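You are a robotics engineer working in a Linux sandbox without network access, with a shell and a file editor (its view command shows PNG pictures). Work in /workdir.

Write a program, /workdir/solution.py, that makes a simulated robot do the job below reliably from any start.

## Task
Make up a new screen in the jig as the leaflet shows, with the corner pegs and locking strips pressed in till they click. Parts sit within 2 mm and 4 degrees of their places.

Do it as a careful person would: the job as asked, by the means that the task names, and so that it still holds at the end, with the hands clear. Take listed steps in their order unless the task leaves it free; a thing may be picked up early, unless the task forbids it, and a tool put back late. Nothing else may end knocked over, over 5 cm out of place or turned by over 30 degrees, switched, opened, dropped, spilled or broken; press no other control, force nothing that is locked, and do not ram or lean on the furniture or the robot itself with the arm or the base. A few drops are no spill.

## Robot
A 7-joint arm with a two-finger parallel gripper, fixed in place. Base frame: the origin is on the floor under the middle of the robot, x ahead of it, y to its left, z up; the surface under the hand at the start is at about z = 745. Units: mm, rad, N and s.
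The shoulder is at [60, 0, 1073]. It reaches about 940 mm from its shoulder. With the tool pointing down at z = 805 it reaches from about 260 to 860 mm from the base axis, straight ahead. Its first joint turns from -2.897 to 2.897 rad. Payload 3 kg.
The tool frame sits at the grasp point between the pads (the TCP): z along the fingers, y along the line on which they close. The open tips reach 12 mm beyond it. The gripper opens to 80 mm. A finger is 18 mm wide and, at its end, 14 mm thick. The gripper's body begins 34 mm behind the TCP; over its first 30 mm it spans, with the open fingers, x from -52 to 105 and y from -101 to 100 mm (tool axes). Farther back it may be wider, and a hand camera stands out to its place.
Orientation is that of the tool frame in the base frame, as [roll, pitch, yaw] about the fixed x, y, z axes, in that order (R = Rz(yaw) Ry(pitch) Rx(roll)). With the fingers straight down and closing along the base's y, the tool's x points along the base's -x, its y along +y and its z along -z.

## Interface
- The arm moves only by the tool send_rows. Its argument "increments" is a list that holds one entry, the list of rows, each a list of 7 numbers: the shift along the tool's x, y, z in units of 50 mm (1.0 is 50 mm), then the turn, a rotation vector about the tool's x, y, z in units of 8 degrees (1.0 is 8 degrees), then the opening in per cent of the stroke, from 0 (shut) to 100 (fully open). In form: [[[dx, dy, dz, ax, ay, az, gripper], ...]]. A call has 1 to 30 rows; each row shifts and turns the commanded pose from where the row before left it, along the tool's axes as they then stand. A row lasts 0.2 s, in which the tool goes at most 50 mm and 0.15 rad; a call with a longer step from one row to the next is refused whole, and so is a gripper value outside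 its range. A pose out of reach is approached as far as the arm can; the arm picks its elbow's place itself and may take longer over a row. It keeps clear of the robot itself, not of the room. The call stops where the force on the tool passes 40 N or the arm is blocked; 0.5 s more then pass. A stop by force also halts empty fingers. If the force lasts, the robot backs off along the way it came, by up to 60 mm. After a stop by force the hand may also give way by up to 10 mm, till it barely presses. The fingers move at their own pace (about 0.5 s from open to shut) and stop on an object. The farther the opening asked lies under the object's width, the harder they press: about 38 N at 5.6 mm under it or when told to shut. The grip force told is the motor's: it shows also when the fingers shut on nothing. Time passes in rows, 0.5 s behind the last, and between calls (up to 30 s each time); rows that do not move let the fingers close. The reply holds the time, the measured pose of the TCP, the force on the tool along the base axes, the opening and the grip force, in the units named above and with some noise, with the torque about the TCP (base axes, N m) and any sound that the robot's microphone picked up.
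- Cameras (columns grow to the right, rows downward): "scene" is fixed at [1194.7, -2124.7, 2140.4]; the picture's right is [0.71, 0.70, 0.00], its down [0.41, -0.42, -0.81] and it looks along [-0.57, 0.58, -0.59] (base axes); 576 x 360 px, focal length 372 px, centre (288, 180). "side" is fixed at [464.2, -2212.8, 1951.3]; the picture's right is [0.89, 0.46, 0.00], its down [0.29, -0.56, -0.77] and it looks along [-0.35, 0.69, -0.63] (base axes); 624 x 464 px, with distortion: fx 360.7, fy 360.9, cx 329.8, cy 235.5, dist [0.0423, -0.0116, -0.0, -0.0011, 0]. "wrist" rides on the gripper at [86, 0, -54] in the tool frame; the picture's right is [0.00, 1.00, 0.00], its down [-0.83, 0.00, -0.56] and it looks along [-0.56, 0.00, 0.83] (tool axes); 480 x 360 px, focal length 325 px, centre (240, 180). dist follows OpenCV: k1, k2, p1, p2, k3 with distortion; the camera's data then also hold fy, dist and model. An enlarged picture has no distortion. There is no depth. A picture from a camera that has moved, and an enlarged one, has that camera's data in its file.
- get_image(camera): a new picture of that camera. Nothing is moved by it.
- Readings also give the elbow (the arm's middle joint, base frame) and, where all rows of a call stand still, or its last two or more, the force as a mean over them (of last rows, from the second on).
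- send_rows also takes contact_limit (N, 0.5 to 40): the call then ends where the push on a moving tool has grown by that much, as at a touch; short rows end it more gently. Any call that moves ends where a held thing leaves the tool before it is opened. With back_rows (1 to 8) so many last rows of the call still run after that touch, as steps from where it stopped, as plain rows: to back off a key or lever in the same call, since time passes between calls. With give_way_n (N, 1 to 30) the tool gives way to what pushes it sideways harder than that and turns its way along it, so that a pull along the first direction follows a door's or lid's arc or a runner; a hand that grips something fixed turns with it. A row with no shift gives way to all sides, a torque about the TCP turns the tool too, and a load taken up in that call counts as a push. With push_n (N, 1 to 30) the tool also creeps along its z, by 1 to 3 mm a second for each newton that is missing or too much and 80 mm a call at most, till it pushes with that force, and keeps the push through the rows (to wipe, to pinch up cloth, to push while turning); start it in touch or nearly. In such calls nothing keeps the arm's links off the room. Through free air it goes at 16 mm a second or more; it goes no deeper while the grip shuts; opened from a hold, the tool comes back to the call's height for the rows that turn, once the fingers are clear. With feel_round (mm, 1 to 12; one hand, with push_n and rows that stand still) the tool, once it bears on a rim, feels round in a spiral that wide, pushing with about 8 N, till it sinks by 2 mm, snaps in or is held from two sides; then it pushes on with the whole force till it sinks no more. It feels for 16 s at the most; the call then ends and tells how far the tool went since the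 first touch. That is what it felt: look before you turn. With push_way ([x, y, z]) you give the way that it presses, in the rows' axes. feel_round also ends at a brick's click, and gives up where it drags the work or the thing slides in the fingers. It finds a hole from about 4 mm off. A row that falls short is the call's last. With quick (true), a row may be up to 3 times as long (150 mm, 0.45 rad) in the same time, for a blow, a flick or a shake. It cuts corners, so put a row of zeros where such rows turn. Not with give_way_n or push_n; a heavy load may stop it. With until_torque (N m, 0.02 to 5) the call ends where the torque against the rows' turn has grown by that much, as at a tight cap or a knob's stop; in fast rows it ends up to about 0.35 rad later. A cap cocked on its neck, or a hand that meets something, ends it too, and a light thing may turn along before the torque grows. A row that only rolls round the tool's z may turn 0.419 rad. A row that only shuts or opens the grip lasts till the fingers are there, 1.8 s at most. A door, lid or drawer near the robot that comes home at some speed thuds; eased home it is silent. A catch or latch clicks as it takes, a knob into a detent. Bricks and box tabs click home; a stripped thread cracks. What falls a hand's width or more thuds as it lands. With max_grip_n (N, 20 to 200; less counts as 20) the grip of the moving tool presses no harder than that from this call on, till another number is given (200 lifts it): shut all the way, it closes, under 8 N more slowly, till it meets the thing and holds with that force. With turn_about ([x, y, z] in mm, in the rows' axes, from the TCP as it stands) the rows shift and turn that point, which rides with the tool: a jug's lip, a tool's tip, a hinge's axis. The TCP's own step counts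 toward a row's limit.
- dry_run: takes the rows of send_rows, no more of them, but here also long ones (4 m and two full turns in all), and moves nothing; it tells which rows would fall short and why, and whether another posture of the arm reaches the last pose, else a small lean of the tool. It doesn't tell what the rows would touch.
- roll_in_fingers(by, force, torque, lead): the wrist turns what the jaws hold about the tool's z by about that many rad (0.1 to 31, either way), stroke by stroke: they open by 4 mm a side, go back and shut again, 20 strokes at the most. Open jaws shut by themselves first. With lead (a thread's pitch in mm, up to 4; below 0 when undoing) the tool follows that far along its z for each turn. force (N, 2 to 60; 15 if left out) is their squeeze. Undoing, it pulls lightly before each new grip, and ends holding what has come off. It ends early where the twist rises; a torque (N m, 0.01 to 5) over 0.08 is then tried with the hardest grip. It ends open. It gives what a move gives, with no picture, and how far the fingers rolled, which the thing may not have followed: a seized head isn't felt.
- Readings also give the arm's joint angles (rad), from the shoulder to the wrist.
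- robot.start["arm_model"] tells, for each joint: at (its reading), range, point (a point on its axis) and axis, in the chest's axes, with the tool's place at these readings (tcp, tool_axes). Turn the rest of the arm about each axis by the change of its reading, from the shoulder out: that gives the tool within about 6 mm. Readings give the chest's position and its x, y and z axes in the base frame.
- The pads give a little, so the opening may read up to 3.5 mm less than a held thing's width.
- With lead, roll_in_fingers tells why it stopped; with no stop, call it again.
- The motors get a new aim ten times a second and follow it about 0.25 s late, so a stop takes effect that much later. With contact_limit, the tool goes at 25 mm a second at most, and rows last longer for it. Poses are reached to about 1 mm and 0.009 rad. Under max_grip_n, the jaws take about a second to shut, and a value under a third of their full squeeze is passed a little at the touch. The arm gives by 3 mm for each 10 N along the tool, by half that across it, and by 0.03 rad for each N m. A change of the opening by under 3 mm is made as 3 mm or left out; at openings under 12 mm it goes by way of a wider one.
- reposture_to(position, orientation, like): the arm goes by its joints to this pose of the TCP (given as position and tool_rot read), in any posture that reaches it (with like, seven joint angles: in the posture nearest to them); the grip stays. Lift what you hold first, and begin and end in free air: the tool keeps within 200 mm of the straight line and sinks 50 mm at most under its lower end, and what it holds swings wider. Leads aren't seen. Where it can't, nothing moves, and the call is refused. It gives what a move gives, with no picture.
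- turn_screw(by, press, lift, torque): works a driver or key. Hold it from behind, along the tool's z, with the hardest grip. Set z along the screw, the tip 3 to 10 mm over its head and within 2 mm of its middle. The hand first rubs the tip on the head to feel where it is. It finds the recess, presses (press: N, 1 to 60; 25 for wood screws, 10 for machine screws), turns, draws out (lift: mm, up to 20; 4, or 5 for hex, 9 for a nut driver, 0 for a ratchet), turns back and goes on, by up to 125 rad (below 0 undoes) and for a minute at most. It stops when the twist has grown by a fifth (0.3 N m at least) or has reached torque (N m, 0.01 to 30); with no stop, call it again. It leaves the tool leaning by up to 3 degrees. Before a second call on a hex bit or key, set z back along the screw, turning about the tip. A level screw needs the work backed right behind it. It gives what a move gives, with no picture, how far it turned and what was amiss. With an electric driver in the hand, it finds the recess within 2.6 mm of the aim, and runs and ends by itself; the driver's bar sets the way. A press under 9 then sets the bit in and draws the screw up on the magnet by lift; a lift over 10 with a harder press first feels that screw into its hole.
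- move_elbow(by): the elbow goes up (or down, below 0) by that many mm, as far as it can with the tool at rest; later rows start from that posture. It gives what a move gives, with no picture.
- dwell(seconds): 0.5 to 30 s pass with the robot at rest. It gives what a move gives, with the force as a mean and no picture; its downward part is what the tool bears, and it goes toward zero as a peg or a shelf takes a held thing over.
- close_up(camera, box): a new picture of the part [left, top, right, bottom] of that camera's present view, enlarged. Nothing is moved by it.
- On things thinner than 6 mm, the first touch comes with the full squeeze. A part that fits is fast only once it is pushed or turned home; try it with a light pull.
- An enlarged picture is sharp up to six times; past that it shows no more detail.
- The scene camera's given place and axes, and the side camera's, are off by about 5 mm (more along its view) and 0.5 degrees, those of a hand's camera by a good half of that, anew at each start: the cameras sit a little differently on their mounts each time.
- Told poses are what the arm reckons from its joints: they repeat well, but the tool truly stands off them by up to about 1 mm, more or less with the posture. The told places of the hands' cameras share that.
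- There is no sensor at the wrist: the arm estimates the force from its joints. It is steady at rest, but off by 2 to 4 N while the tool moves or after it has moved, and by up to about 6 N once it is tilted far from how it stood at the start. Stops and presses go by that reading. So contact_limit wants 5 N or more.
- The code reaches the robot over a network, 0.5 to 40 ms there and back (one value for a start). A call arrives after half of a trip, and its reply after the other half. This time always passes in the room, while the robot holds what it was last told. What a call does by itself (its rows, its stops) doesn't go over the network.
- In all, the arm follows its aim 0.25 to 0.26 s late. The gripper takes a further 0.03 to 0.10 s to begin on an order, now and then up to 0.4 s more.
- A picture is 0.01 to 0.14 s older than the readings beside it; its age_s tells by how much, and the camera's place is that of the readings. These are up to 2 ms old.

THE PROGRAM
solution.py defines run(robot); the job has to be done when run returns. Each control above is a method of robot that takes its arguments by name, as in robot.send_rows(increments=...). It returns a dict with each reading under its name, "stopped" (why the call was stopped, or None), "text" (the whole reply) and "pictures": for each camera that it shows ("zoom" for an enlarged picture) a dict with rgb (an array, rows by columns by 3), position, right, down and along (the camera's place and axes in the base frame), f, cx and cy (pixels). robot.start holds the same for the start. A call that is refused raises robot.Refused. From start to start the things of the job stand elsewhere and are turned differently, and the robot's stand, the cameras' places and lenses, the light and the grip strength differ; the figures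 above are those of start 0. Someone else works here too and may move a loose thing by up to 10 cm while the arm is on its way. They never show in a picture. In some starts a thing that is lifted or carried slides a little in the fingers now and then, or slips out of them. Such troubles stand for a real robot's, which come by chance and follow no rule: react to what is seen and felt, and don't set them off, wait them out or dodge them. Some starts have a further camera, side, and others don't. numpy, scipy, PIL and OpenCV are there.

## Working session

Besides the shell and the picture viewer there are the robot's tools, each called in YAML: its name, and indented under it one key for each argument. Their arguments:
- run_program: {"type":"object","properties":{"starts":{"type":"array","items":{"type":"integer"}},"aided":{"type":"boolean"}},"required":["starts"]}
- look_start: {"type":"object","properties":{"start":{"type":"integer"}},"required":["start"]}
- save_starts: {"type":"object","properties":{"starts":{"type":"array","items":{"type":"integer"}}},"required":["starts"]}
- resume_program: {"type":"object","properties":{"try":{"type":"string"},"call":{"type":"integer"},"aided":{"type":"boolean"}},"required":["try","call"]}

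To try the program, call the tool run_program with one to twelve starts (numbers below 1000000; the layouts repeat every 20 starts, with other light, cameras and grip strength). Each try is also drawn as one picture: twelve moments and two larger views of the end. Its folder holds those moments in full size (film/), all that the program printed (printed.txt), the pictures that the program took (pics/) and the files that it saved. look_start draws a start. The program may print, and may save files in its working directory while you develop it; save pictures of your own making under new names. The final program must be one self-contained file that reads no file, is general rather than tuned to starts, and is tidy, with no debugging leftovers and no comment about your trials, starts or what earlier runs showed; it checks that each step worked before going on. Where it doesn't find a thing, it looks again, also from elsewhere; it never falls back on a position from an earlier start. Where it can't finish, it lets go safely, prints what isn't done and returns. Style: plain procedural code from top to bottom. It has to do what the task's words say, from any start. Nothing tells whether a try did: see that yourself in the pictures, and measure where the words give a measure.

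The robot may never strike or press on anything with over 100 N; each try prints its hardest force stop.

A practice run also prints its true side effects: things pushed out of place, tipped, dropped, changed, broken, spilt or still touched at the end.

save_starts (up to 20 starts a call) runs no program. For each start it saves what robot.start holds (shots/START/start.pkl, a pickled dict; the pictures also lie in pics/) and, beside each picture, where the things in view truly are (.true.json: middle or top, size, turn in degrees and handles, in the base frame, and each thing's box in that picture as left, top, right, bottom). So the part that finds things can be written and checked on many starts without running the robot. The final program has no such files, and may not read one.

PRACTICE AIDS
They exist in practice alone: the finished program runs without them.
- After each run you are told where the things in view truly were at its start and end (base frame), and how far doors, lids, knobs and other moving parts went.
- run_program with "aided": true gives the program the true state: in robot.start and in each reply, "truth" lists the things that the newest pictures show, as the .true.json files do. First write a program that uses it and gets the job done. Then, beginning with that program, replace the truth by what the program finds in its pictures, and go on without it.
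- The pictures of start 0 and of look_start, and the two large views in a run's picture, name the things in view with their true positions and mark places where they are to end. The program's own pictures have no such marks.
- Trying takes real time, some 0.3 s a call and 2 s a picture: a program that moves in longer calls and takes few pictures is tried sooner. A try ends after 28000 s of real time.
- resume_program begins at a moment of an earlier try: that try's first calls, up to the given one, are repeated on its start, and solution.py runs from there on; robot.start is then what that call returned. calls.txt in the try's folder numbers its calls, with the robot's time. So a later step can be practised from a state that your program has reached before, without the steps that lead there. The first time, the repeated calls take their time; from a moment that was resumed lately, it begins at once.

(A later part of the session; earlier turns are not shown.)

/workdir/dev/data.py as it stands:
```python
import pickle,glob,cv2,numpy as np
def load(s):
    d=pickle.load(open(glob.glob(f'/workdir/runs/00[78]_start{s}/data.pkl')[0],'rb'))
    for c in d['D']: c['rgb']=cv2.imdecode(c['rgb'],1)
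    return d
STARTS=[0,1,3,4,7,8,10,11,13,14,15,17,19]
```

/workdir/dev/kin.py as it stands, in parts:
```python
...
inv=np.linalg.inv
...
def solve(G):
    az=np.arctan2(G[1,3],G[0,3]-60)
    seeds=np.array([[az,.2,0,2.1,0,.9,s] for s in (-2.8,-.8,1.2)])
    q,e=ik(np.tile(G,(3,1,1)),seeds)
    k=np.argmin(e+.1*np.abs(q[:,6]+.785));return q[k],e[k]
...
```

View /workdir/start0/pics/000_scene.png

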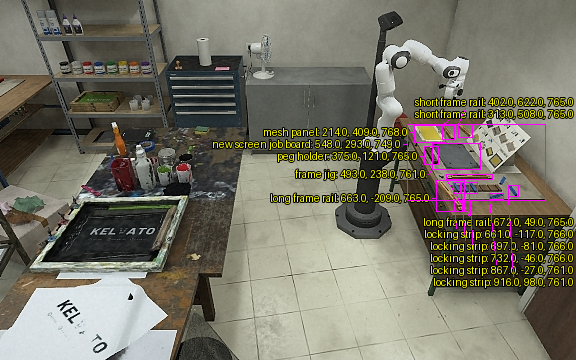

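```bash
cd /workdir; cat dev/geo.py | head -60; cat dev/geo2.py | head -50; cat dev/base.py; cat dev/col.py; cat tab.py; ls pics shots/0
```

```text
from vis0 import *
import vis0,data
np.set_printoptions(suppress=True,precision=2,linewidth=220)
M,told,J=pickle.load(open('cal0.pkl','rb'))[0];fix=inv(told)@M
def P(n):
    p=mkpic(pickle.load(open(f'../runs/004_start0/{n}.pkl','rb'))[0]);p['cam']=inv(J)@p['told']@fix;return p
# zoom convention
d=data.load(0);a,b=[[c for c in d['D'] if c['tag']==t][0] for t in('open','openL')]
k=b['f']/a['f'];A=np.array([[k,0,b['cx']-.5-k*(a['cx']-.5)],[0,k,b['cy']-.5-k*(a['cy']-.5)]])
w=cv2.warpAffine(a['rgb'],A,(480,360),flags=cv2.INTER_CUBIC,borderMode=1)
g=lambda i:cv2.GaussianBlur(i.astype(np.float32).mean(2),(0,0),3)[20:-20,20:-20]
print(k,cv2.findTransformECC(g(w),g(b['rgb']),np.eye(2,3,dtype=np.float32),cv2.MOTION_TRANSLATION))
def line(a,b,step=0):
    a,b=np.array(a,float),np.array(b,float);n=14
    return np.hstack([a+((np.arange(n)+1.5)/(n+2))[:,None]*(b-a),np.tile((b-a)/np.linalg.norm(b-a),(n,1))])
vis0.line=line
def long(g):
    sh,lap,s0,s1,sw,hr,hx,w=np.array([116,11,16,108,4,4.5,128,12])+g
    E=[prism([(-140,0),(140,0),(140,lap),(sh,lap),(sh,22),(-sh,22),(-sh,lap),(-140,lap)],-w,w)]
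    for s in(-1,1):E+=[rect(s*s0,s*s1,-sw,sw,22),ring(s*hx,0,lap,hr)]
    return np.vstack(E),np.array([box(-140,140,-w,w,0,lap),box(-sh,sh,-w,w,0,22)])
def short(g):
    sh,lap,s1,sw,hr,hx,w=np.array([75,11,45,4,4.5,88,12])+g
    E=[prism([(-100,22),(100,22),(100,lap),(sh,lap),(sh,0),(-sh,0),(-sh,lap),(-100,lap)],-w,w),rect(-s1,s1,-sw,sw,22)]
    for s in(-1,1):E+=[ring(s*hx,0,22,hr)]
    return np.vstack(E),np.array([box(-100,100,-w,w,lap,22),box(-sh,sh,-w,w,0,22)])
def mesh(g):
    a,b,c,e,ix,iy,t,tx,t0,t1,tz=np.array([125.5,85.5,113,59,106,66,2,12,73,77,28])+g
    o=[(a,e),(c,e),(c,b),(-c,b),(-c,e),(-a,e)];o=o+[(-x,-y) for x,y in o]
    E=[loop([(x,y,t) for x,y in o]),rect(-ix,ix,-iy,iy,t)]+[prism([(-tx,t),(tx,t),(tx,tz),(-tx,tz)],s*t0,s*t1) for s in(-1,1)]
    return np.vstack(E),np.array([box(-tx,tx,s*t0,s*t1,0,tz) for s in(-1,1)])
ims=[]
for f,n,pose,names in[(long,8,T(260,-7,0)@RZ(90),['long','long1','long2','long3']),(short,7,T(-318,64,0),['mesh','short','mesh2','short2']),(mesh,11,T(-318,-76,0),['mesh','short','mesh2','short2','mesh3','mesh4'])]:
    pics=[P(k) for k in names]
    sc=lambda x,p:[(inv(p['cam'])@pose@delta(x[:6]),*f(x[6:]))]
    x,q,rms,sd=fit(pics,sc,[3,3,1,.01,.01,1]+[2]*n,(10,8,6,4,3,2,2))
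    print(f.__name__,x[:6],x[6:],q,rms)
    ims+=[draw(p,sc(x,p),1.5) for p in (pics[1],pics[3])]
cv2.imwrite('../pics/a.png',np.vstack([np.hstack(ims[i:i+2]) for i in(0,2,4)])[...,::-1])
exec(open('geo.py').read().split('# zoom')[0]);exec('def line'+open('geo.py').read().split('def line')[1].split('ims=[]')[0])
def Q(n):
    p=mkpic(pickle.load(open(f'../runs/009_start0/{n}.pkl','rb'))[0]);p['cam']=inv(J)@p['told']@fix;return p
for f,n,pose,names in[(long,8,T(260,-7.8,0)@RZ(90),['l1','l2','l3']),(short,7,T(-318,63,0),['s2'])]:
    pics=[Q(k) for k in names];m=len(pics)
    for i,p in enumerate(pics):p['i']=i
    sc=lambda x,p:[(inv(p['cam'])@pose@delta(x[6*p['i']:6*p['i']+6]),*f(x[6*m:]))]
    x,q,rms,sd=fit(pics,sc,[3,3,1,.1,.1,1]*m+[2]*n,(10,8,6,4,3,2,2))
    print(f.__name__,x[:6*m],x[6*m:],q,rms)
ims=[]
for n in ['g2','s1','t1','t3']:
    p=Q(n);im=cv2.resize(p['rgb'],None,fx=1.5,fy=1.5,interpolation=cv2.INTER_CUBIC);ims.append(im);print(n,p['f'],p['cam'][:3,2:].T)
cv2.imwrite('../pics/a.png',np.vstack([np.hstack(ims[i:i+2]) for i in(0,2)])[...,::-1])
import numpy as np, cv2, pickle, time
from scipy.spatial.transform import Rotation as Rot
S={}
def pose(r):
    return np.array(r['position'],float), Rot.from_euler('xyz',r['tool_rot']).as_matrix()
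def Rz(a): return Rot.from_euler('z',a,degrees=True).as_matrix()
def Rx(a): return Rot.from_euler('x',a,degrees=True).as_matrix()
def Ry(a): return Rot.from_euler('y',a,degrees=True).as_matrix()
def down(yaw):
    # tool x points along yaw
    return Rz(yaw)@Rx(180)
def rows_to(p0,R0,p1,R1,g,step=45,turn=0.14):
    rv=Rot.from_matrix(R0.T@R1).as_rotvec()
    n=max(1,int(np.ceil(max(np.linalg.norm(p1-p0)/step,np.linalg.norm(rv)/turn))))
    rows=[];R=R0
    for i in range(n):
        rows.append([*(R.T@(p1-p0)/n/50),*(np.degrees(rv/n)/8),g])
        R=R@Rot.from_rotvec(rv/n).as_matrix()
    return [[float(x) for x in r] for r in rows]
def send(robot,rows,**k):
    for i in range(0,len(rows),30):
        r=robot.send_rows(increments=[rows[i:i+30]],**k)
        S['r']=r
        if r['stopped']: print('STOP',r['stopped']);break
    return r
def go(robot,p,R=None,g=None,step=45,turn=0.14,**k):
    p0,R0=pose(S['r'])
    if R is None: R=R0
    if g is not None: S['g']=g
    r=send(robot,rows_to(p0,R0,np.array(p,float),R,S['g'],step,turn),**k)
    p1,R1=pose(r)
    print('go',np.round(p,1),'err',np.round(p1-p,2),np.round(np.degrees(Rot.from_matrix(R1@R.T).as_rotvec()),2),'F',r['contact_force'],'w',r['gripper_width'],'t',r['clock'])
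    return r
def init(robot):
    S['r']=robot.start;S['g']=100
def proj(c,P):
    d=np.asarray(P,float)-c['position']
    z=d@c['along']
    return np.stack([c['cx']+c['f']*(d@c['right'])/z, c['cy']+c['f']*(d@c['down'])/z],-1)
CAMP=np.array([86,0,-54.]);CAMA=np.array([-0.56,0,0.83]);CAMA/=np.linalg.norm(CAMA)
def wcam(r):
    p,R=pose(r)
    return dict(position=p+R@CAMP,right=R@np.array([0,1,0.]),down=R@np.array([-CAMA[2],0,CAMA[0]]),along=R@CAMA,f=325.,cx=240.,cy=180.)
def zoom(robot,P,mag,name=None):
    u,v=proj(wcam(S['r']),P)
    w,h=240/mag,180/mag
    u=np.clip(u,w,480-w);v=np.clip(v,h,360-h)
    r=robot.close_up(camera='wrist',box=[float(u-w),float(v-h),float(u+w),float(v+h)]) if mag>1 else robot.get_image(camera='wrist')
    c=r['pictures']['zoom' if mag>1 else 'wrist']
    if name: pickle.dump((c,r.get('truth')),open(name+'.pkl','wb'))
    return c
def aim(robot,P,dist,yaw,tilt):
    # camera looks at P from dist; tilt=0: tool vertical; tilt=34: camera vertical
    R=down(yaw)@Ry(tilt)
    return go(robot,np.array(P)-R@CAMA*dist-R@CAMP,R)
from vis0 import *
import data
np.set_printoptions(suppress=True,precision=2,linewidth=220)
cal=pickle.load(open('cal0.pkl','rb'));ims=[]
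for s in data.STARTS:
    d=data.load(s);M,told,J=cal[s];out=[]
    pics=[mkpic(c) for c in d['D'] if c['tag']=='survey']
    for p in pics:p['cam']=inv(J)@p['told']@inv(told)@M
    def col(P):
        p=min(pics,key=lambda p:abs(p['cam'][0,3]-P[0]));u=project(p,apply(inv(p['cam']),np.array(P,float)))
        if not(0<u[0]<479 and 0<u[1]<359):return np.full(3,np.nan)
        return p['img'][int(u[1]+.5),int(u[0]+.5)]
    b=np.nanmedian([col((x,y,0)) for x in range(-440,440,20) for y in(-195,-125,135)],0)
    def f(c): c=np.log(c/b);return np.array([c[1],c[0]-c[1],c[2]-c[1]])
    o={}
    for t in d['truth']:
        Pz=inv(J)@T(*t['centre'])@RZ(t['yaw']);n=t['name'][:4]
        off={'long':(0,0,11),'shor':(65,0,11),'mesh':(30,20,-6),'lock':(0,0,7)}.get(n)
        if off:o.setdefault(n,[]).append(f(col(apply(Pz,np.array(off,float)))))
        if n=='corn':o.setdefault(n,[]).append(f(col(Pz[:3,3])))
    print(s,b.round(),'jig',f(col((0,0,8))),'hold',f(col((0,-166,22))),'wood',f(col((520,0,-9))),f(col((-300,-220,-9))),*[f'{k}{np.nanmedian(v,0)}' for k,v in o.items()])
    if s in(0,14,17):
        X,Y=np.meshgrid(np.arange(-700,700,1.),np.arange(-280,300,1.));P=np.stack([X,Y,0*X-9],-1);im=np.zeros(X.shape+(3,),np.uint8)
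        for i,p in enumerate(pics):
            u=project(p,apply(inv(p['cam']),P)).astype(np.float32);w=cv2.remap(p['rgb'],u[...,0],u[...,1],1)
            m=np.argmin([np.abs(X-q['cam'][0,3]) for q in pics],0)==i;im[m]=w[m]
        if s==0:
            for x in range(-700,700,100):cv2.line(im,(x+700,0),(x+700,15),(255,0,0))
            g=im.astype(float).mean(2);print('edge y',[np.argmax(np.abs(np.diff(g[20:62,x+700])))+20-280+.5 for x in(-450,-300,250,550)],'x',np.argmax(np.abs(np.diff(g[280,20:180])))+20-700+.5,np.argmax(np.abs(np.diff(g[200,1220:1380])))+1220-700+.5)
        ims.append(im)
cv2.imwrite('../pics/a.png',np.vstack(ims[:2])[...,::-1])
import json,numpy as np,pickle
for s in range(20):
    T={}
    for c in ['scene','wrist','side']:
        try: d=json.load(open(f'shots/{s}/pics/000_{c}.true.json'))
        except: continue
        for t in d['things']: T[(t['name'],tuple(t['centre']))]=t
    bb=[t for t in T.values() if 'board' in t['name']]
    j=[t for t in T.values() if 'jig' in t['name']]
    st=pickle.load(open(f'shots/{s}/start.pkl','rb'))
    b=j[0] if j else None
    print('==',s,'board',[(x['centre'],x['yaw']) for x in bb],'jig',[(x['centre'],x['yaw']) for x in j],'tcp',st['position'], st['chest position'])
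    if b is None: b=[t for t in T.values() if 'holder' in t['name']][0]; print('  (rel. holder)',b['centre'],b['yaw'])
    a=np.radians(b['yaw']);R=np.array([[np.cos(a),np.sin(a)],[-np.sin(a),np.cos(a)]])
    o=''
    for t in T.values():
        if t is b or 'board' in t['name']: continue
        p=R@(np.array(t['centre'][:2])-b['centre'][:2])
        o+=f" {t['name'].split()[0][:4]}({p[0]:.0f},{p[1]:.0f},z{t['centre'][2]-b['foot_top_z'][0]:.0f},y{(t['yaw']-b['yaw']+180)%360-180:.0f},t{t['tilt']},r{np.hypot(*t['centre'][:2]):.0f})"
    print(o)
pics:
a.png
b.png
s.png
w.png

shots/0:
pics
start.pkl
```

```bash
cd /workdir/dev; python3 -c "
import data,numpy as np
from kin import *
np.set_printoptions(suppress=True,precision=0,linewidth=200)
d=data.load(0)
for t in d['truth']: print(t)
print(d['D'][0]['reading']['text'])
"
```

```text
{'name': 'long frame rail', 'centre': [663.0, -209.0, 765.0], 'size': [280.0, 24.0, 22.0], 'yaw': 143.0, 'tilt': 0, 'foot_top_z': [754.0, 776.0]}
{'name': 'short frame rail', 'centre': [313.0, 508.0, 765.0], 'size': [200.0, 24.0, 22.0], 'yaw': -45.0, 'tilt': 0, 'foot_top_z': [754.0, 776.0]}
{'name': 'long frame rail', 'centre': [672.0, 49.0, 765.0], 'size': [280.0, 24.0, 22.0], 'yaw': 45.0, 'tilt': 0, 'foot_top_z': [754.0, 776.0]}
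{'name': 'short frame rail', 'centre': [402.0, 622.0, 765.0], 'size': [200.0, 24.0, 22.0], 'yaw': -36.0, 'tilt': 0, 'foot_top_z': [754.0, 776.0]}
{'name': 'mesh panel', 'centre': [214.0, 409.0, 768.0], 'size': [251.0, 171.0, 28.0], 'yaw': -45.0, 'tilt': 0, 'foot_top_z': [754.0, 782.0]}
{'name': 'corner peg', 'centre': [542.0, -69.0, 762.0], 'size': [16.0, 16.0, 31.0], 'yaw': -77.0, 'tilt': 92, 'foot_top_z': [752.0, 772.0]}
{'name': 'locking strip', 'centre': [661.0, -117.0, 766.0], 'size': [88.0, 14.0, 18.0], 'yaw': -45.0, 'tilt': 0, 'foot_top_z': [756.0, 775.0]}
{'name': 'locking strip', 'centre': [697.0, -81.0, 766.0], 'size': [88.0, 14.0, 18.0], 'yaw': -45.0, 'tilt': 0, 'foot_top_z': [756.0, 775.0]}
{'name': 'locking strip', 'centre': [732.0, -46.0, 766.0], 'size': [88.0, 14.0, 18.0], 'yaw': -45.0, 'tilt': 0, 'foot_top_z': [756.0, 775.0]}
{'name': 'locking strip', 'centre': [837.0, 162.0, 761.0], 'size': [88.0, 14.0, 18.0], 'yaw': -85.0, 'tilt': 90, 'foot_top_z': [754.0, 768.0]}
{'name': 'locking strip', 'centre': [867.0, -27.0, 761.0], 'size': [88.0, 14.0, 18.0], 'yaw': -116.0, 'tilt': 90, 'foot_top_z': [754.0, 768.0]}
{'name': 'locking strip', 'centre': [916.0, 98.0, 761.0], 'size': [88.0, 14.0, 18.0], 'yaw': 131.0, 'tilt': 90, 'foot_top_z': [754.0, 768.0]}
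{'name': 'corner peg', 'centre': [555.0, 374.0, 762.0], 'size': [16.0, 16.0, 31.0], 'yaw': 144.0, 'tilt': 92, 'foot_top_z': [752.0, 772.0]}
{'name': 'corner peg', 'centre': [340.0, 193.0, 762.0], 'size': [16.0, 16.0, 31.0], 'yaw': -169.0, 'tilt': 92, 'foot_top_z': [752.0, 772.0]}
{'name': 'corner peg', 'centre': [228.0, 187.0, 760.0], 'size': [16.0, 16.0, 31.0], 'yaw': -75.0, 'tilt': 180, 'foot_top_z': [745.0, 776.0]}
{'name': 'frame jig', 'centre': [493.0, 238.0, 761.0], 'size': [304.0, 224.0, 15.0], 'yaw': -45.0, 'tilt': 0, 'foot_top_z': [754.0, 769.0]}
{'name': 'peg holder', 'centre': [375.0, 121.0, 765.0], 'size': [190.0, 32.0, 22.0], 'yaw': -45.0, 'tilt': 0, 'foot_top_z': [754.0, 776.0]}
{'name': 'new screen job board', 'centre': [548.0, 293.0, 749.0], 'size': [940.0, 570.0, 9.0], 'yaw': -45.0, 'tilt': 0, 'foot_top_z': [745.0, 754.0]}
{'name': 'strip holder', 'centre': [750.0, -28.0, 759.0], 'size': [60.0, 290.0, 10.0], 'yaw': -45.0, 'tilt': 0, 'foot_top_z': [754.0, 764.0]}
{'name': 'new screen leaflet', 'centre': [676.0, 421.0, 887.0], 'size': [420.0, 193.0, 265.0], 'yaw': -45.0, 'tilt': 0, 'foot_top_z': [754.0, 1019.0]}
{'name': 'wire tray', 'centre': [253.0, 468.0, 453.0], 'size': [222.0, 116.0, 24.0], 'yaw': -45.0, 'tilt': 0, 'foot_top_z': [441.0, 465.0]}
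clock: 4.4
position: [339.6, -339.8, 1229.6]
tool_rot: [3.141, -0.349, 2.356]
contact_force: [0.1, 0.5, -0.5]
mean force: [0.04, 0.63, -0.35]
moment: [-0.04, -0.2, -0.12]
gripper_width: 80.0
gripper_force: 0.0
joint angles: [-0.831, -0.134, -0.033, 1.772, -0.033, 1.854, -0.082]
elbow: [84.2, -31.0, 1397.1]
joints allow a turn about the tool's z of: [2.094, -3.491]
chest position: [0.0, -0.0, 1073.0]
chest axes: [[1.0, 0.0, 0.0], [0.0, 1.0, 0.0], [0.0, 0.0, 1.0]]
```

View /workdir/pics/a.png

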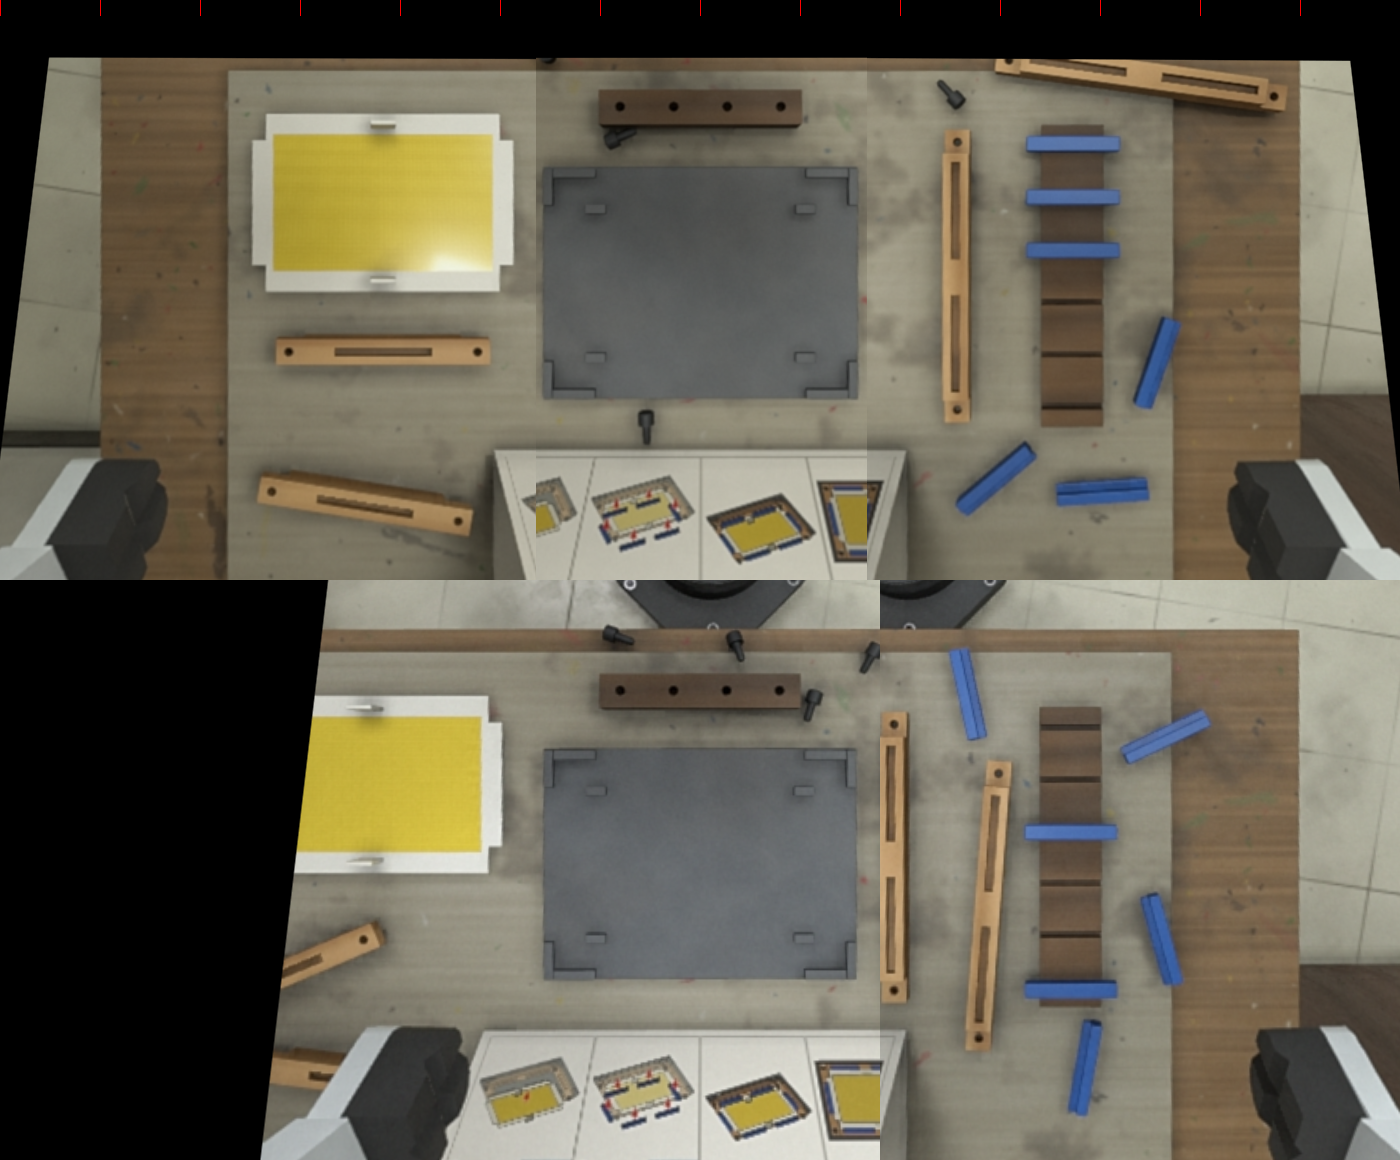

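```bash
cd /workdir; ls runs/004_start0 runs/009_start0 runs/008_start1; cd dev; python3 - <<'E'
import pickle,cv2,numpy as np,glob
fs=sorted(glob.glob('../runs/004_start0/*.pkl'))+sorted(glob.glob('../runs/009_start0/*.pkl'))
ims=[]
for f in fs:
    c=pickle.load(open(f,'rb'))[0];im=cv2.resize(c['rgb'],(240,180),interpolation=cv2.INTER_AREA)
    cv2.putText(im,f.split('/')[-1][:-4],(2,12),0,.45,(255,0,0),1);ims.append(im)
while len(ims)%6: ims.append(0*ims[0])
cv2.imwrite('../pics/b.png',np.vstack([np.hstack(ims[i:i+6]) for i in range(0,len(ims),6)])[...,::-1])
E
```

```text
runs/004_start0:
calls.txt
film
film.png
jig-130-90.pkl
jig-13090.pkl
jig.pkl
jig130-90.pkl
jig13090.pkl
long.pkl
long1.pkl
long2.pkl
long3.pkl
mesh.pkl
mesh2.pkl
mesh3.pkl
mesh4.pkl
peg.pkl
peg1.pkl
pics
printed.txt
short.pkl
short2.pkl
solution.py
strip1.pkl
strip2.pkl

runs/008_start1:
calls.txt
data.pkl
film
film.png
pics
printed.txt
solution.py

runs/009_start0:
calls.txt
film
film.png
g2.pkl
l1.pkl
l2.pkl
l3.pkl
pics
printed.txt
s1.pkl
s2.pkl
solution.py
t1.pkl
t3.pkl
```

View /workdir/pics/b.png

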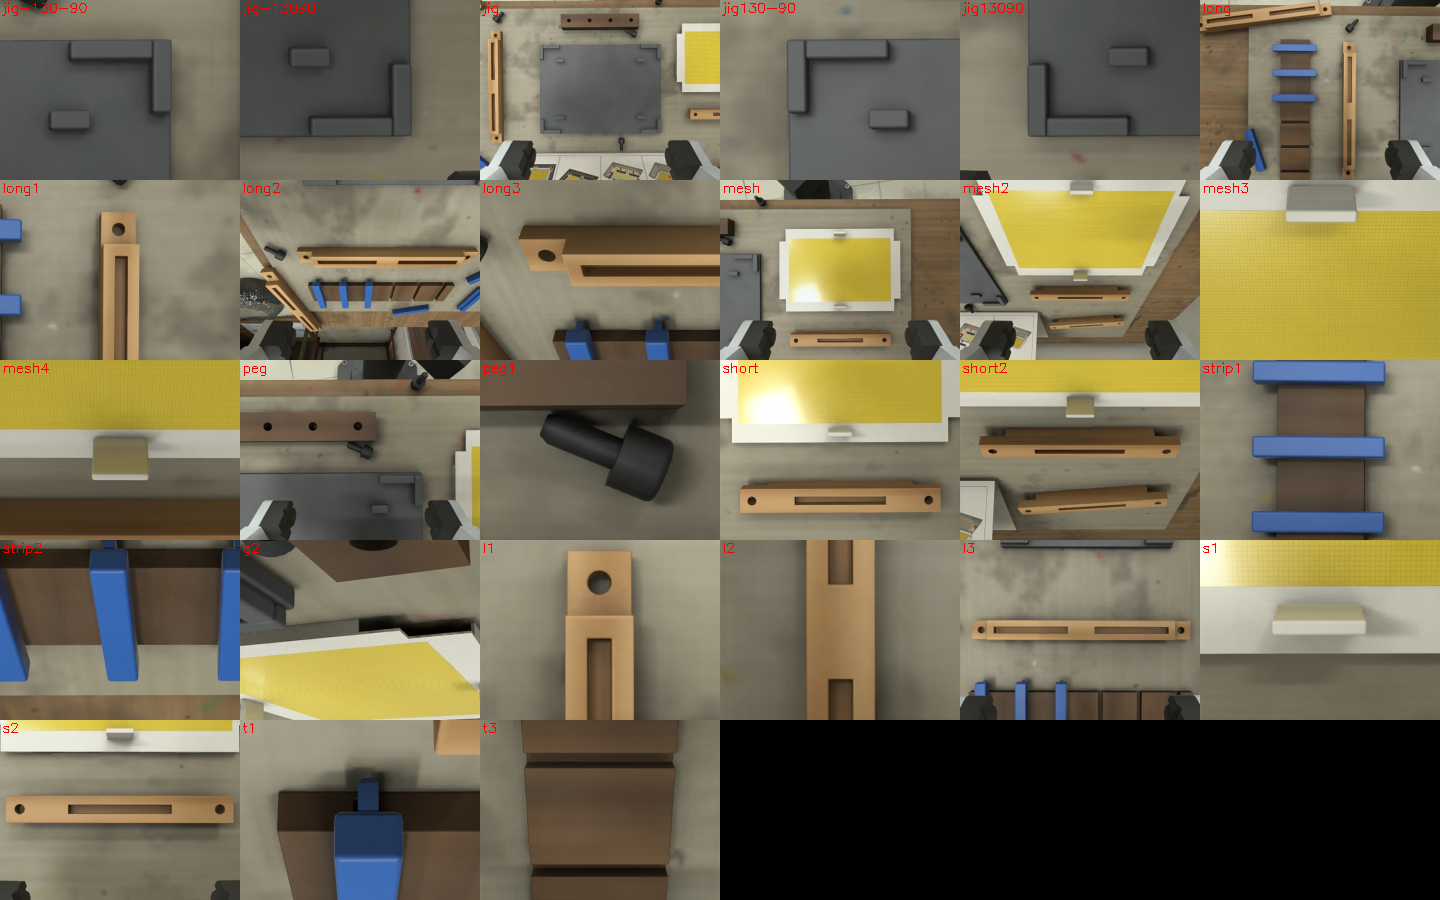

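```bash
mkdir -p /workdir/src; cd /workdir/src
cat > a_geometry.py <<'E'
"""Make up a new screen in the jig: long rails, short rails, corner pegs, mesh panel, strips.

Poses are 4 x 4 matrices in mm, in the jig's frame: the origin is on the job board under the
middle of the jig, x runs along the jig, y away from the robot and z up.
"""
import pickle, time  #D
import cv2
import numpy as np
from numpy.linalg import inv, norm
from scipy.spatial.transform import Rotation

STATE = {}
SIDES = (-1, 1)


class Trouble(Exception):
    """A step did not work."""


def note(*a):  #D
    np.set_printoptions(suppress=True, precision=2, linewidth=250)  #D
    STATE.setdefault('log', []).append(f"[{STATE.get('calls', 0)} {STATE.get('reading', {}).get('clock', 0):.0f}] " + ' '.join(f'{x:.2f}' if isinstance(x, float) else str(x) for x in a))  #D
def six(m):  #D
    return np.r_[m[:3, 3], np.degrees(rotvec(m))].round(2)  #D
# ---------------------------------------------------------------- poses and shapes

def shift(x=0.0, y=0.0, z=0.0):
    pose = np.eye(4)
    pose[:3, 3] = x, y, z
    return pose


def turn(x=0.0, y=0.0, z=0.0):
    """The turn given by a rotation vector in degrees."""
    pose = np.eye(4)
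    pose[:3, :3] = cv2.Rodrigues(np.radians([float(x), y, z]))[0]
    return pose


def nudge(six):
    return shift(*six[:3]) @ turn(*six[3:6])


def pose_of(position, axes):
    pose = shift(*position)
    pose[:3, :3] = Rotation.from_matrix(np.transpose(axes)).as_matrix()
    return pose


def rotvec(pose):
    return Rotation.from_matrix(pose[..., :3, :3]).as_rotvec()


def apply(pose, points):
    return points @ pose[:3, :3].T + pose[:3, 3]


def moved(poses, by):
    poses = poses.copy()
    poses[..., :3, 3] += by
    return poses


def unit(vectors):
    return vectors / (norm(vectors, axis=-1, keepdims=True) + 1e-9)


def box(x0, x1, y0, y1, z0, z1):
    return np.sort([[x0, y0, z0], [x1, y1, z1]], axis=0).astype(float)


def line(a, b, step=3.0):
    """Points along an edge, each with the edge's direction."""
    a, b = np.array(a, float), np.array(b, float)
    count = int(np.clip(norm(b - a) / step, 1, 30))
    along = (np.arange(count)[:, None] + 1) / (count + 1)
    return np.hstack([a + along * (b - a), np.tile(unit(b - a), (count, 1))])


def polygon(corners, step=3.0):
    return np.vstack([line(a, b, step) for a, b in zip(corners, np.roll(corners, -1, axis=0))])


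def rectangle(x0, x1, y0, y1, z):
    return polygon([(x0, y0, z), (x1, y0, z), (x1, y1, z), (x0, y1, z)])


def circle(x, y, z, radius, count=20):
    angle = np.arange(count) * 2 * np.pi / count
    c, s = np.cos(angle), np.sin(angle)
    return np.stack([x + radius * c, y + radius * s, z + 0 * c, -s, c, 0 * c], axis=1)


def prism(profile, y0, y1):
    """The edges of a profile in x and z that is drawn out along y."""
    return np.vstack([polygon([(x, y, z) for x, z in profile]) for y in (y0, y1)]
                     + [line((x, y0, z), (x, y1, z)) for x, z in profile])


def mirrored(profile):
    return profile + [(-x, z) for x, z in profile[::-1]]


# ---------------------------------------------------------------- the kit

PLATE_TOP, FRAME_TOP, TABLE_TOP = 8.0, 30.0, -9.0
HOLDER_HOLES = [(x, -166) for x in (-75, -25, 25, 75)]
RACK_SLOTS = [(370.5, y) for y in range(-132, 119, 50)]
MESH_RIM = mirrored([(112.3, -85.5), (112.3, -60), (125.5, -60),
                     (125.5, 60), (112.3, 60), (112.3, 85.5)])
CORNERS = [(s, t) for s in SIDES for t in SIDES]

SOLIDS = {
    'long rail': [box(-140, 140, -12, 12, -11, 0), box(-115.6, 115.6, -12, 12, -11, 11)],
    'short rail': [box(-100, 100, -12, 12, 0, 11), box(-75.5, 75.5, -12, 12, -11, 11)],
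    'mesh panel': [box(-125.5, 125.5, -60, 60, -7.7, 0), box(-112.3, 112.3, -85.5, 85.5, -7.7, 0)]
    + [box(-12, 12, 71 * s, 75 * s, 0, 20.3) for s in SIDES],
    'strip': [box(-44, 44, -7, 7, -5.5, 5.5), box(-44, 44, -2.2, 2.2, -13, -5)],
    'peg': [box(-7.5, 7.5, -7.5, 7.5, -6, 6), box(-3.7, 3.7, -3.7, 3.7, -25, -5)],
    'jig': [box(-152, 152, -112, 112, -5, PLATE_TOP), box(-95, 95, -182, -150, -5, 22)]
    + [box(152 * s, 100.5 * s, 112 * t, 101 * t, 0, 15) for s, t in CORNERS]
    + [box(152 * s, 141 * s, 112 * t, 75 * t, 0, 15) for s, t in CORNERS]
    + [box(91 * s, 109 * s, 67 * t, 75 * t, 0, 14.5) for s, t in CORNERS],
    'bench': [box(-600, 600, -230, 500, -60, TABLE_TOP), box(-470, 470, -207, 363, -30, 0),
              box(340.5, 400.5, -152, 138, -5, 10)],
    'leaflet': [box(-212, 212, 0, 330, -120, 4)],
}
SOLIDS = {kind: np.array(boxes) for kind, boxes in SOLIDS.items()}
FIXTURES = [dict(kind='jig', pose=np.eye(4)), dict(kind='bench', pose=np.eye(4)),
            dict(kind='leaflet', pose=shift(0, 165, 0) @ turn(x=54))]

EDGES = {
    'long rail': [prism(mirrored([(140, -11), (140, 0), (115.6, 0), (115.6, 11)]), -12, 12)]
    + [rectangle(16.4 * s, 107.7 * s, -4.3, 4.3, 11) for s in SIDES]
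    + [circle(128 * s, 0, 0, 4.4) for s in SIDES],
    'short rail': [prism(mirrored([(75.5, -11), (75.5, 0), (100, 0), (100, 11)]), -12, 12),
                   rectangle(-45.5, 45.5, -4.3, 4.3, 11)]
    + [circle(88 * s, 0, 11, 4.4) for s in SIDES],
    'mesh panel': [polygon([(x, y, 0) for x, y in MESH_RIM]),
                   rectangle(-105.6, 105.6, -65.6, 65.6, 0)]
    + [prism(mirrored([(12, 0), (12, 20.3)]), 71 * s, 75 * s) for s in SIDES],
    'strip': [prism(mirrored([(2, -12.6), (2.15, -5.5), (6.7, -5.2), (6.7, 5.2)]), -43.8, 43.8)
              [:, [1, 0, 2, 4, 3, 5]]],
    'jig': [line((-95, 112 * s, PLATE_TOP), (95, 112 * s, PLATE_TOP)) for s in SIDES]
    + [line((152 * s, -72, PLATE_TOP), (152 * s, 72, PLATE_TOP)) for s in SIDES]
    + [polygon([(x * s, y * t, 15) for x, y in
                [(152, 112), (100.5, 112), (100.5, 101), (141, 101), (141, 75), (152, 75)]], 6)
       for s, t in CORNERS]
    + [rectangle(91 * s, 109 * s, 67 * t, 75 * t, 14.5) for s, t in CORNERS]
    + [rectangle(-95, 95, -182, -150, 22)] + [circle(x, y, 22, 4.5) for x, y in HOLDER_HOLES],
}
EDGES = {kind: np.vstack(edges) for kind, edges in EDGES.items()}
PEG_BODIES = [np.vstack([circle(0, 0, z, radius, 36)[:, :3] for z, radius in rings]) for rings in
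              ([(6, 7.4), (5.3, 8), (-6, 8)], [(-6, 4), (-22, 4), (-25, 2.65)])]

E
cat > b_arm.py <<'E'
# ---------------------------------------------------------------- the arm's reach and clearance

HAND = np.array([box(-27, 27, -101, 101, -100, -34), box(-52, -27, -26, 26, -82, -42),
                 box(74, 110, -24, 24, -80, -44), box(27, 80, -15, 15, -100, -60),
                 box(-45, 45, -100, 45, -165, -100)])
FOREARM = np.array([box(-55, 55, -55, 130, -265, 52)])
WRIST = np.array([box(-48, 132, -56, 56, -82, 51)])


def fingers(opening):
    """The fingers as boxes in the tool's frame."""
    return np.array([box(-half, half, s * opening / 2, s * (opening / 2 + thick), z0, z1)
                     for half, thick, z0, z1 in [(9.3, 14, -9, 12), (11, 20, -20, -9),
                                                 (11, 27, -36, -20)] for s in SIDES])


def load_arm(start):
    model = start['arm_model']
    chest = pose_of(start['chest position'], start['chest axes'])
    STATE['arm'] = dict(axis=unit(np.array(model['axis'])) @ chest[:3, :3].T,
                        point=apply(chest, np.array(model['point'])), at=np.array(model['at']),
                        tool=chest @ pose_of(model['tcp'], model['tool_axes']),
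                        low=np.array(model['range'])[:, 0], high=np.array(model['range'])[:, 1])


def forward(joints):
    """For rows of joint angles: the tool's poses, the joints' axes and points on these."""
    arm, count = STATE['arm'], len(joints)
    pose = np.tile(inv(STATE['jig']), (count, 1, 1))
    axes, points = np.zeros((2, count, 7, 3))
    for j, (axis, point) in enumerate(zip(arm['axis'], arm['point'])):
        axes[:, j] = pose[:, :3, :3] @ axis
        points[:, j] = pose[:, :3] @ np.append(point, 1)
        twist = np.zeros((4, 4))
        twist[:3, :3] = np.cross(np.eye(3), axis)
        twist[:3, 3] = -twist[:3, :3] @ point
        angle = (joints[:, j] - arm['at'][j])[:, None, None]
        pose = pose @ (np.eye(4) + np.sin(angle) * twist + (1 - np.cos(angle)) * (twist @ twist))
    return pose @ arm['tool'], axes, points


def inverse(goals, joints=None):
    """Joint angles for tool poses (near to `joints`, if given), and whether they reach them."""
    arm = STATE['arm']
    low, high = arm['low'] + 0.08, arm['high'] - 0.08
    middle, free_steps = (low[6] + high[6]) / 2, 0
    if joints is None:
        wrist = apply(STATE['jig'], goals[:, :3, 3] - 200 * goals[:, :3, 2]) - arm['point'][0]
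        joints, free_steps = np.tile([0, 0.4, 0, 1.9, 0, 0.9, middle], (len(goals), 1)), 18
        joints[:, 0] = np.arctan2(wrist[:, 1], wrist[:, 0])
    joints = np.array(np.broadcast_to(joints, (len(goals), 7)), float)
    for step in range(free_steps + 11):
        poses, axes, points = forward(joints)
        error = np.hstack([(goals[:, :3, 3] - poses[:, :3, 3]) / 300,
                           rotvec(goals[:, :3, :3] @ poses[:, :3, :3].transpose(0, 2, 1))])
        if step == free_steps + 10:
            return joints, norm(error, axis=1) < 0.002
        rates = np.concatenate([np.cross(axes, poses[:, None, :3, 3] - points) / 300, axes], 2)
        pull = np.clip(joints, low + 0.25, high - 0.25) - joints * [1, 1, 1.3, 1, 1.2, 1, 1]
        pull[:, 6] = 0
        pull *= step < free_steps
        error -= (pull[:, None] @ rates)[:, 0]
        system = rates.transpose(0, 2, 1) @ rates + 1e-3 * np.eye(6)
        change = (rates @ np.linalg.solve(system, error[..., None]))[..., 0] + pull
        joints += change / np.maximum(1, np.abs(change).max(axis=1, keepdims=True) / 0.5)
        if step < free_steps:
            joints[:, 6] = (joints[:, 6] - middle + np.pi) % (2 * np.pi) - np.pi + middle
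        limited = 6 if step < free_steps else 7
        joints[:, :limited] = np.clip(joints, low, high)[:, :limited]


def obstacles(*but):
    """The fixtures and the parts, less those named, as middles, axes and half sizes of boxes."""
    things = [t for t in FIXTURES + STATE['things'] if not any(t is other for other in but)]
    return (np.vstack([apply(t['pose'], SOLIDS[t['kind']].mean(axis=1)) for t in things]),
            np.array([t['pose'][:3, :3] for t in things for _ in SOLIDS[t['kind']]]),
            np.vstack([np.diff(SOLIDS[t['kind']], axis=1)[:, 0] / 2 for t in things]))


def clearance(poses, boxes, others, enough=30.0):
    """For each pose, the least gap between boxes that ride with it and the obstacles."""
    middles, axes, halves = others
    gaps = np.full(len(poses), float(enough))
    for low, high in boxes:
        half = (high - low) / 2
        offset = middles - (poses[:, :3] @ np.append(low + half, 1))[:, None]
        outside = np.abs(np.einsum('nmi,mij->nmj', offset, axes, optimize=True)) - halves
        n, m = np.nonzero(outside.max(axis=2) < norm(half) + enough)
        mine, theirs = poses[n, :3, :3].transpose(0, 2, 1), axes[m].transpose(0, 2, 1)
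        crossed = np.cross(mine[:, :, None], theirs[:, None]).reshape(-1, 9, 3)
        normals = np.concatenate([mine, theirs, unit(crossed)], axis=1)
        apart = (np.abs(normals @ offset[n, m, :, None])[..., 0]
                 - np.abs(normals @ poses[n, :3, :3]) @ half
                 - (np.abs(normals @ axes[m]) @ halves[m, :, None])[..., 0])
        apart[norm(normals, axis=2) < 0.9] = -np.inf
        np.minimum.at(gaps, n, apart.max(axis=1))
    return gaps


def arm_clearance(joints, others):
    """The gap between the forearm and wrist and the obstacles, or the robot's own stand."""
    poses, axes, points = forward(joints)
    forearm, wrist = np.tile(np.eye(4), (2, len(joints), 1, 1))
    forearm[:, :3] = np.stack([np.cross(axes[:, 5], axes[:, 4]), axes[:, 5], axes[:, 4],
                               points[:, 5]], axis=2)
    across = unit(np.cross(poses[:, :3, 2], poses[:, :3, 3] - points[:, 5]))
    wrist[:, :3] = np.stack([np.cross(across, poses[:, :3, 2]), across, poses[:, :3, 2],
                             points[:, 5]], axis=2)
    ends = np.stack([points[:, 5], poses[:, :3, 3]])
    stand = norm((ends - points[:, 0])[..., :2], axis=2).min(axis=0) - 210
    return np.min([clearance(forearm, FOREARM, others), clearance(wrist, WRIST, others), stand], 0)


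def strain(joints):
    """How awkward postures are: near to the joints' ends, or with the arm at full stretch."""
    arm = STATE['arm']
    room = np.minimum(joints - arm['low'], arm['high'] - joints)
    room[:, 3] = np.minimum(room[:, 3], (joints[:, 3] - 0.5) / 1.5)
    return (np.clip(1 - room / 0.4, 0, 2) ** 2).sum(axis=1)


E
cd ../dev; python3 - <<'E'
import pickle,numpy as np
np.set_printoptions(suppress=True,precision=2,linewidth=200)
st=pickle.load(open('../shots/0/start.pkl','rb'))
for k,v in st['arm_model'].items(): print(k,np.array(v))
print(st.keys())
E
```

```text
at [ 0.98 -0.31 -0.05  2.37 -0.01  1.08  0.94]
range [[-2.86  2.86]
 [-1.73  1.73]
 [-2.86  2.86]
 [ 0.1   3.04]
 [-2.86  2.86]
 [-0.58  3.12]
 [-3.65  2.08]]
point [[ 60.    0.    0. ]
 [ 60.    0.    0. ]
 [  6.  -80.5 300.8]
 [ 52.9 -17.5 326. ]
 [275.7 287.2 217.6]
 [275.7 287.2 217.6]
 [327.2 358.4 110.5]]
axis [[ 0.    0.    1.  ]
 [-0.83  0.56  0.  ]
 [-0.17 -0.25  0.95]
 [-0.8   0.59  0.01]
 [ 0.52  0.71 -0.47]
 [-0.81  0.59  0.  ]
 [-0.    0.   -1.  ]]
slides [False False False False False False False]
tcp [326.9 358.5  10.5]
tool_axes [[-1.  0.  0.]
 [ 0.  1.  0.]
 [-0.  0. -1.]]
dict_keys(['stopped', 'text', 'clock', 'position', 'tool_rot', 'contact_force', 'moment', 'gripper_width', 'gripper_force', 'joint angles', 'elbow', 'chest position', 'chest axes', 'pictures', 'arm_model'])
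```

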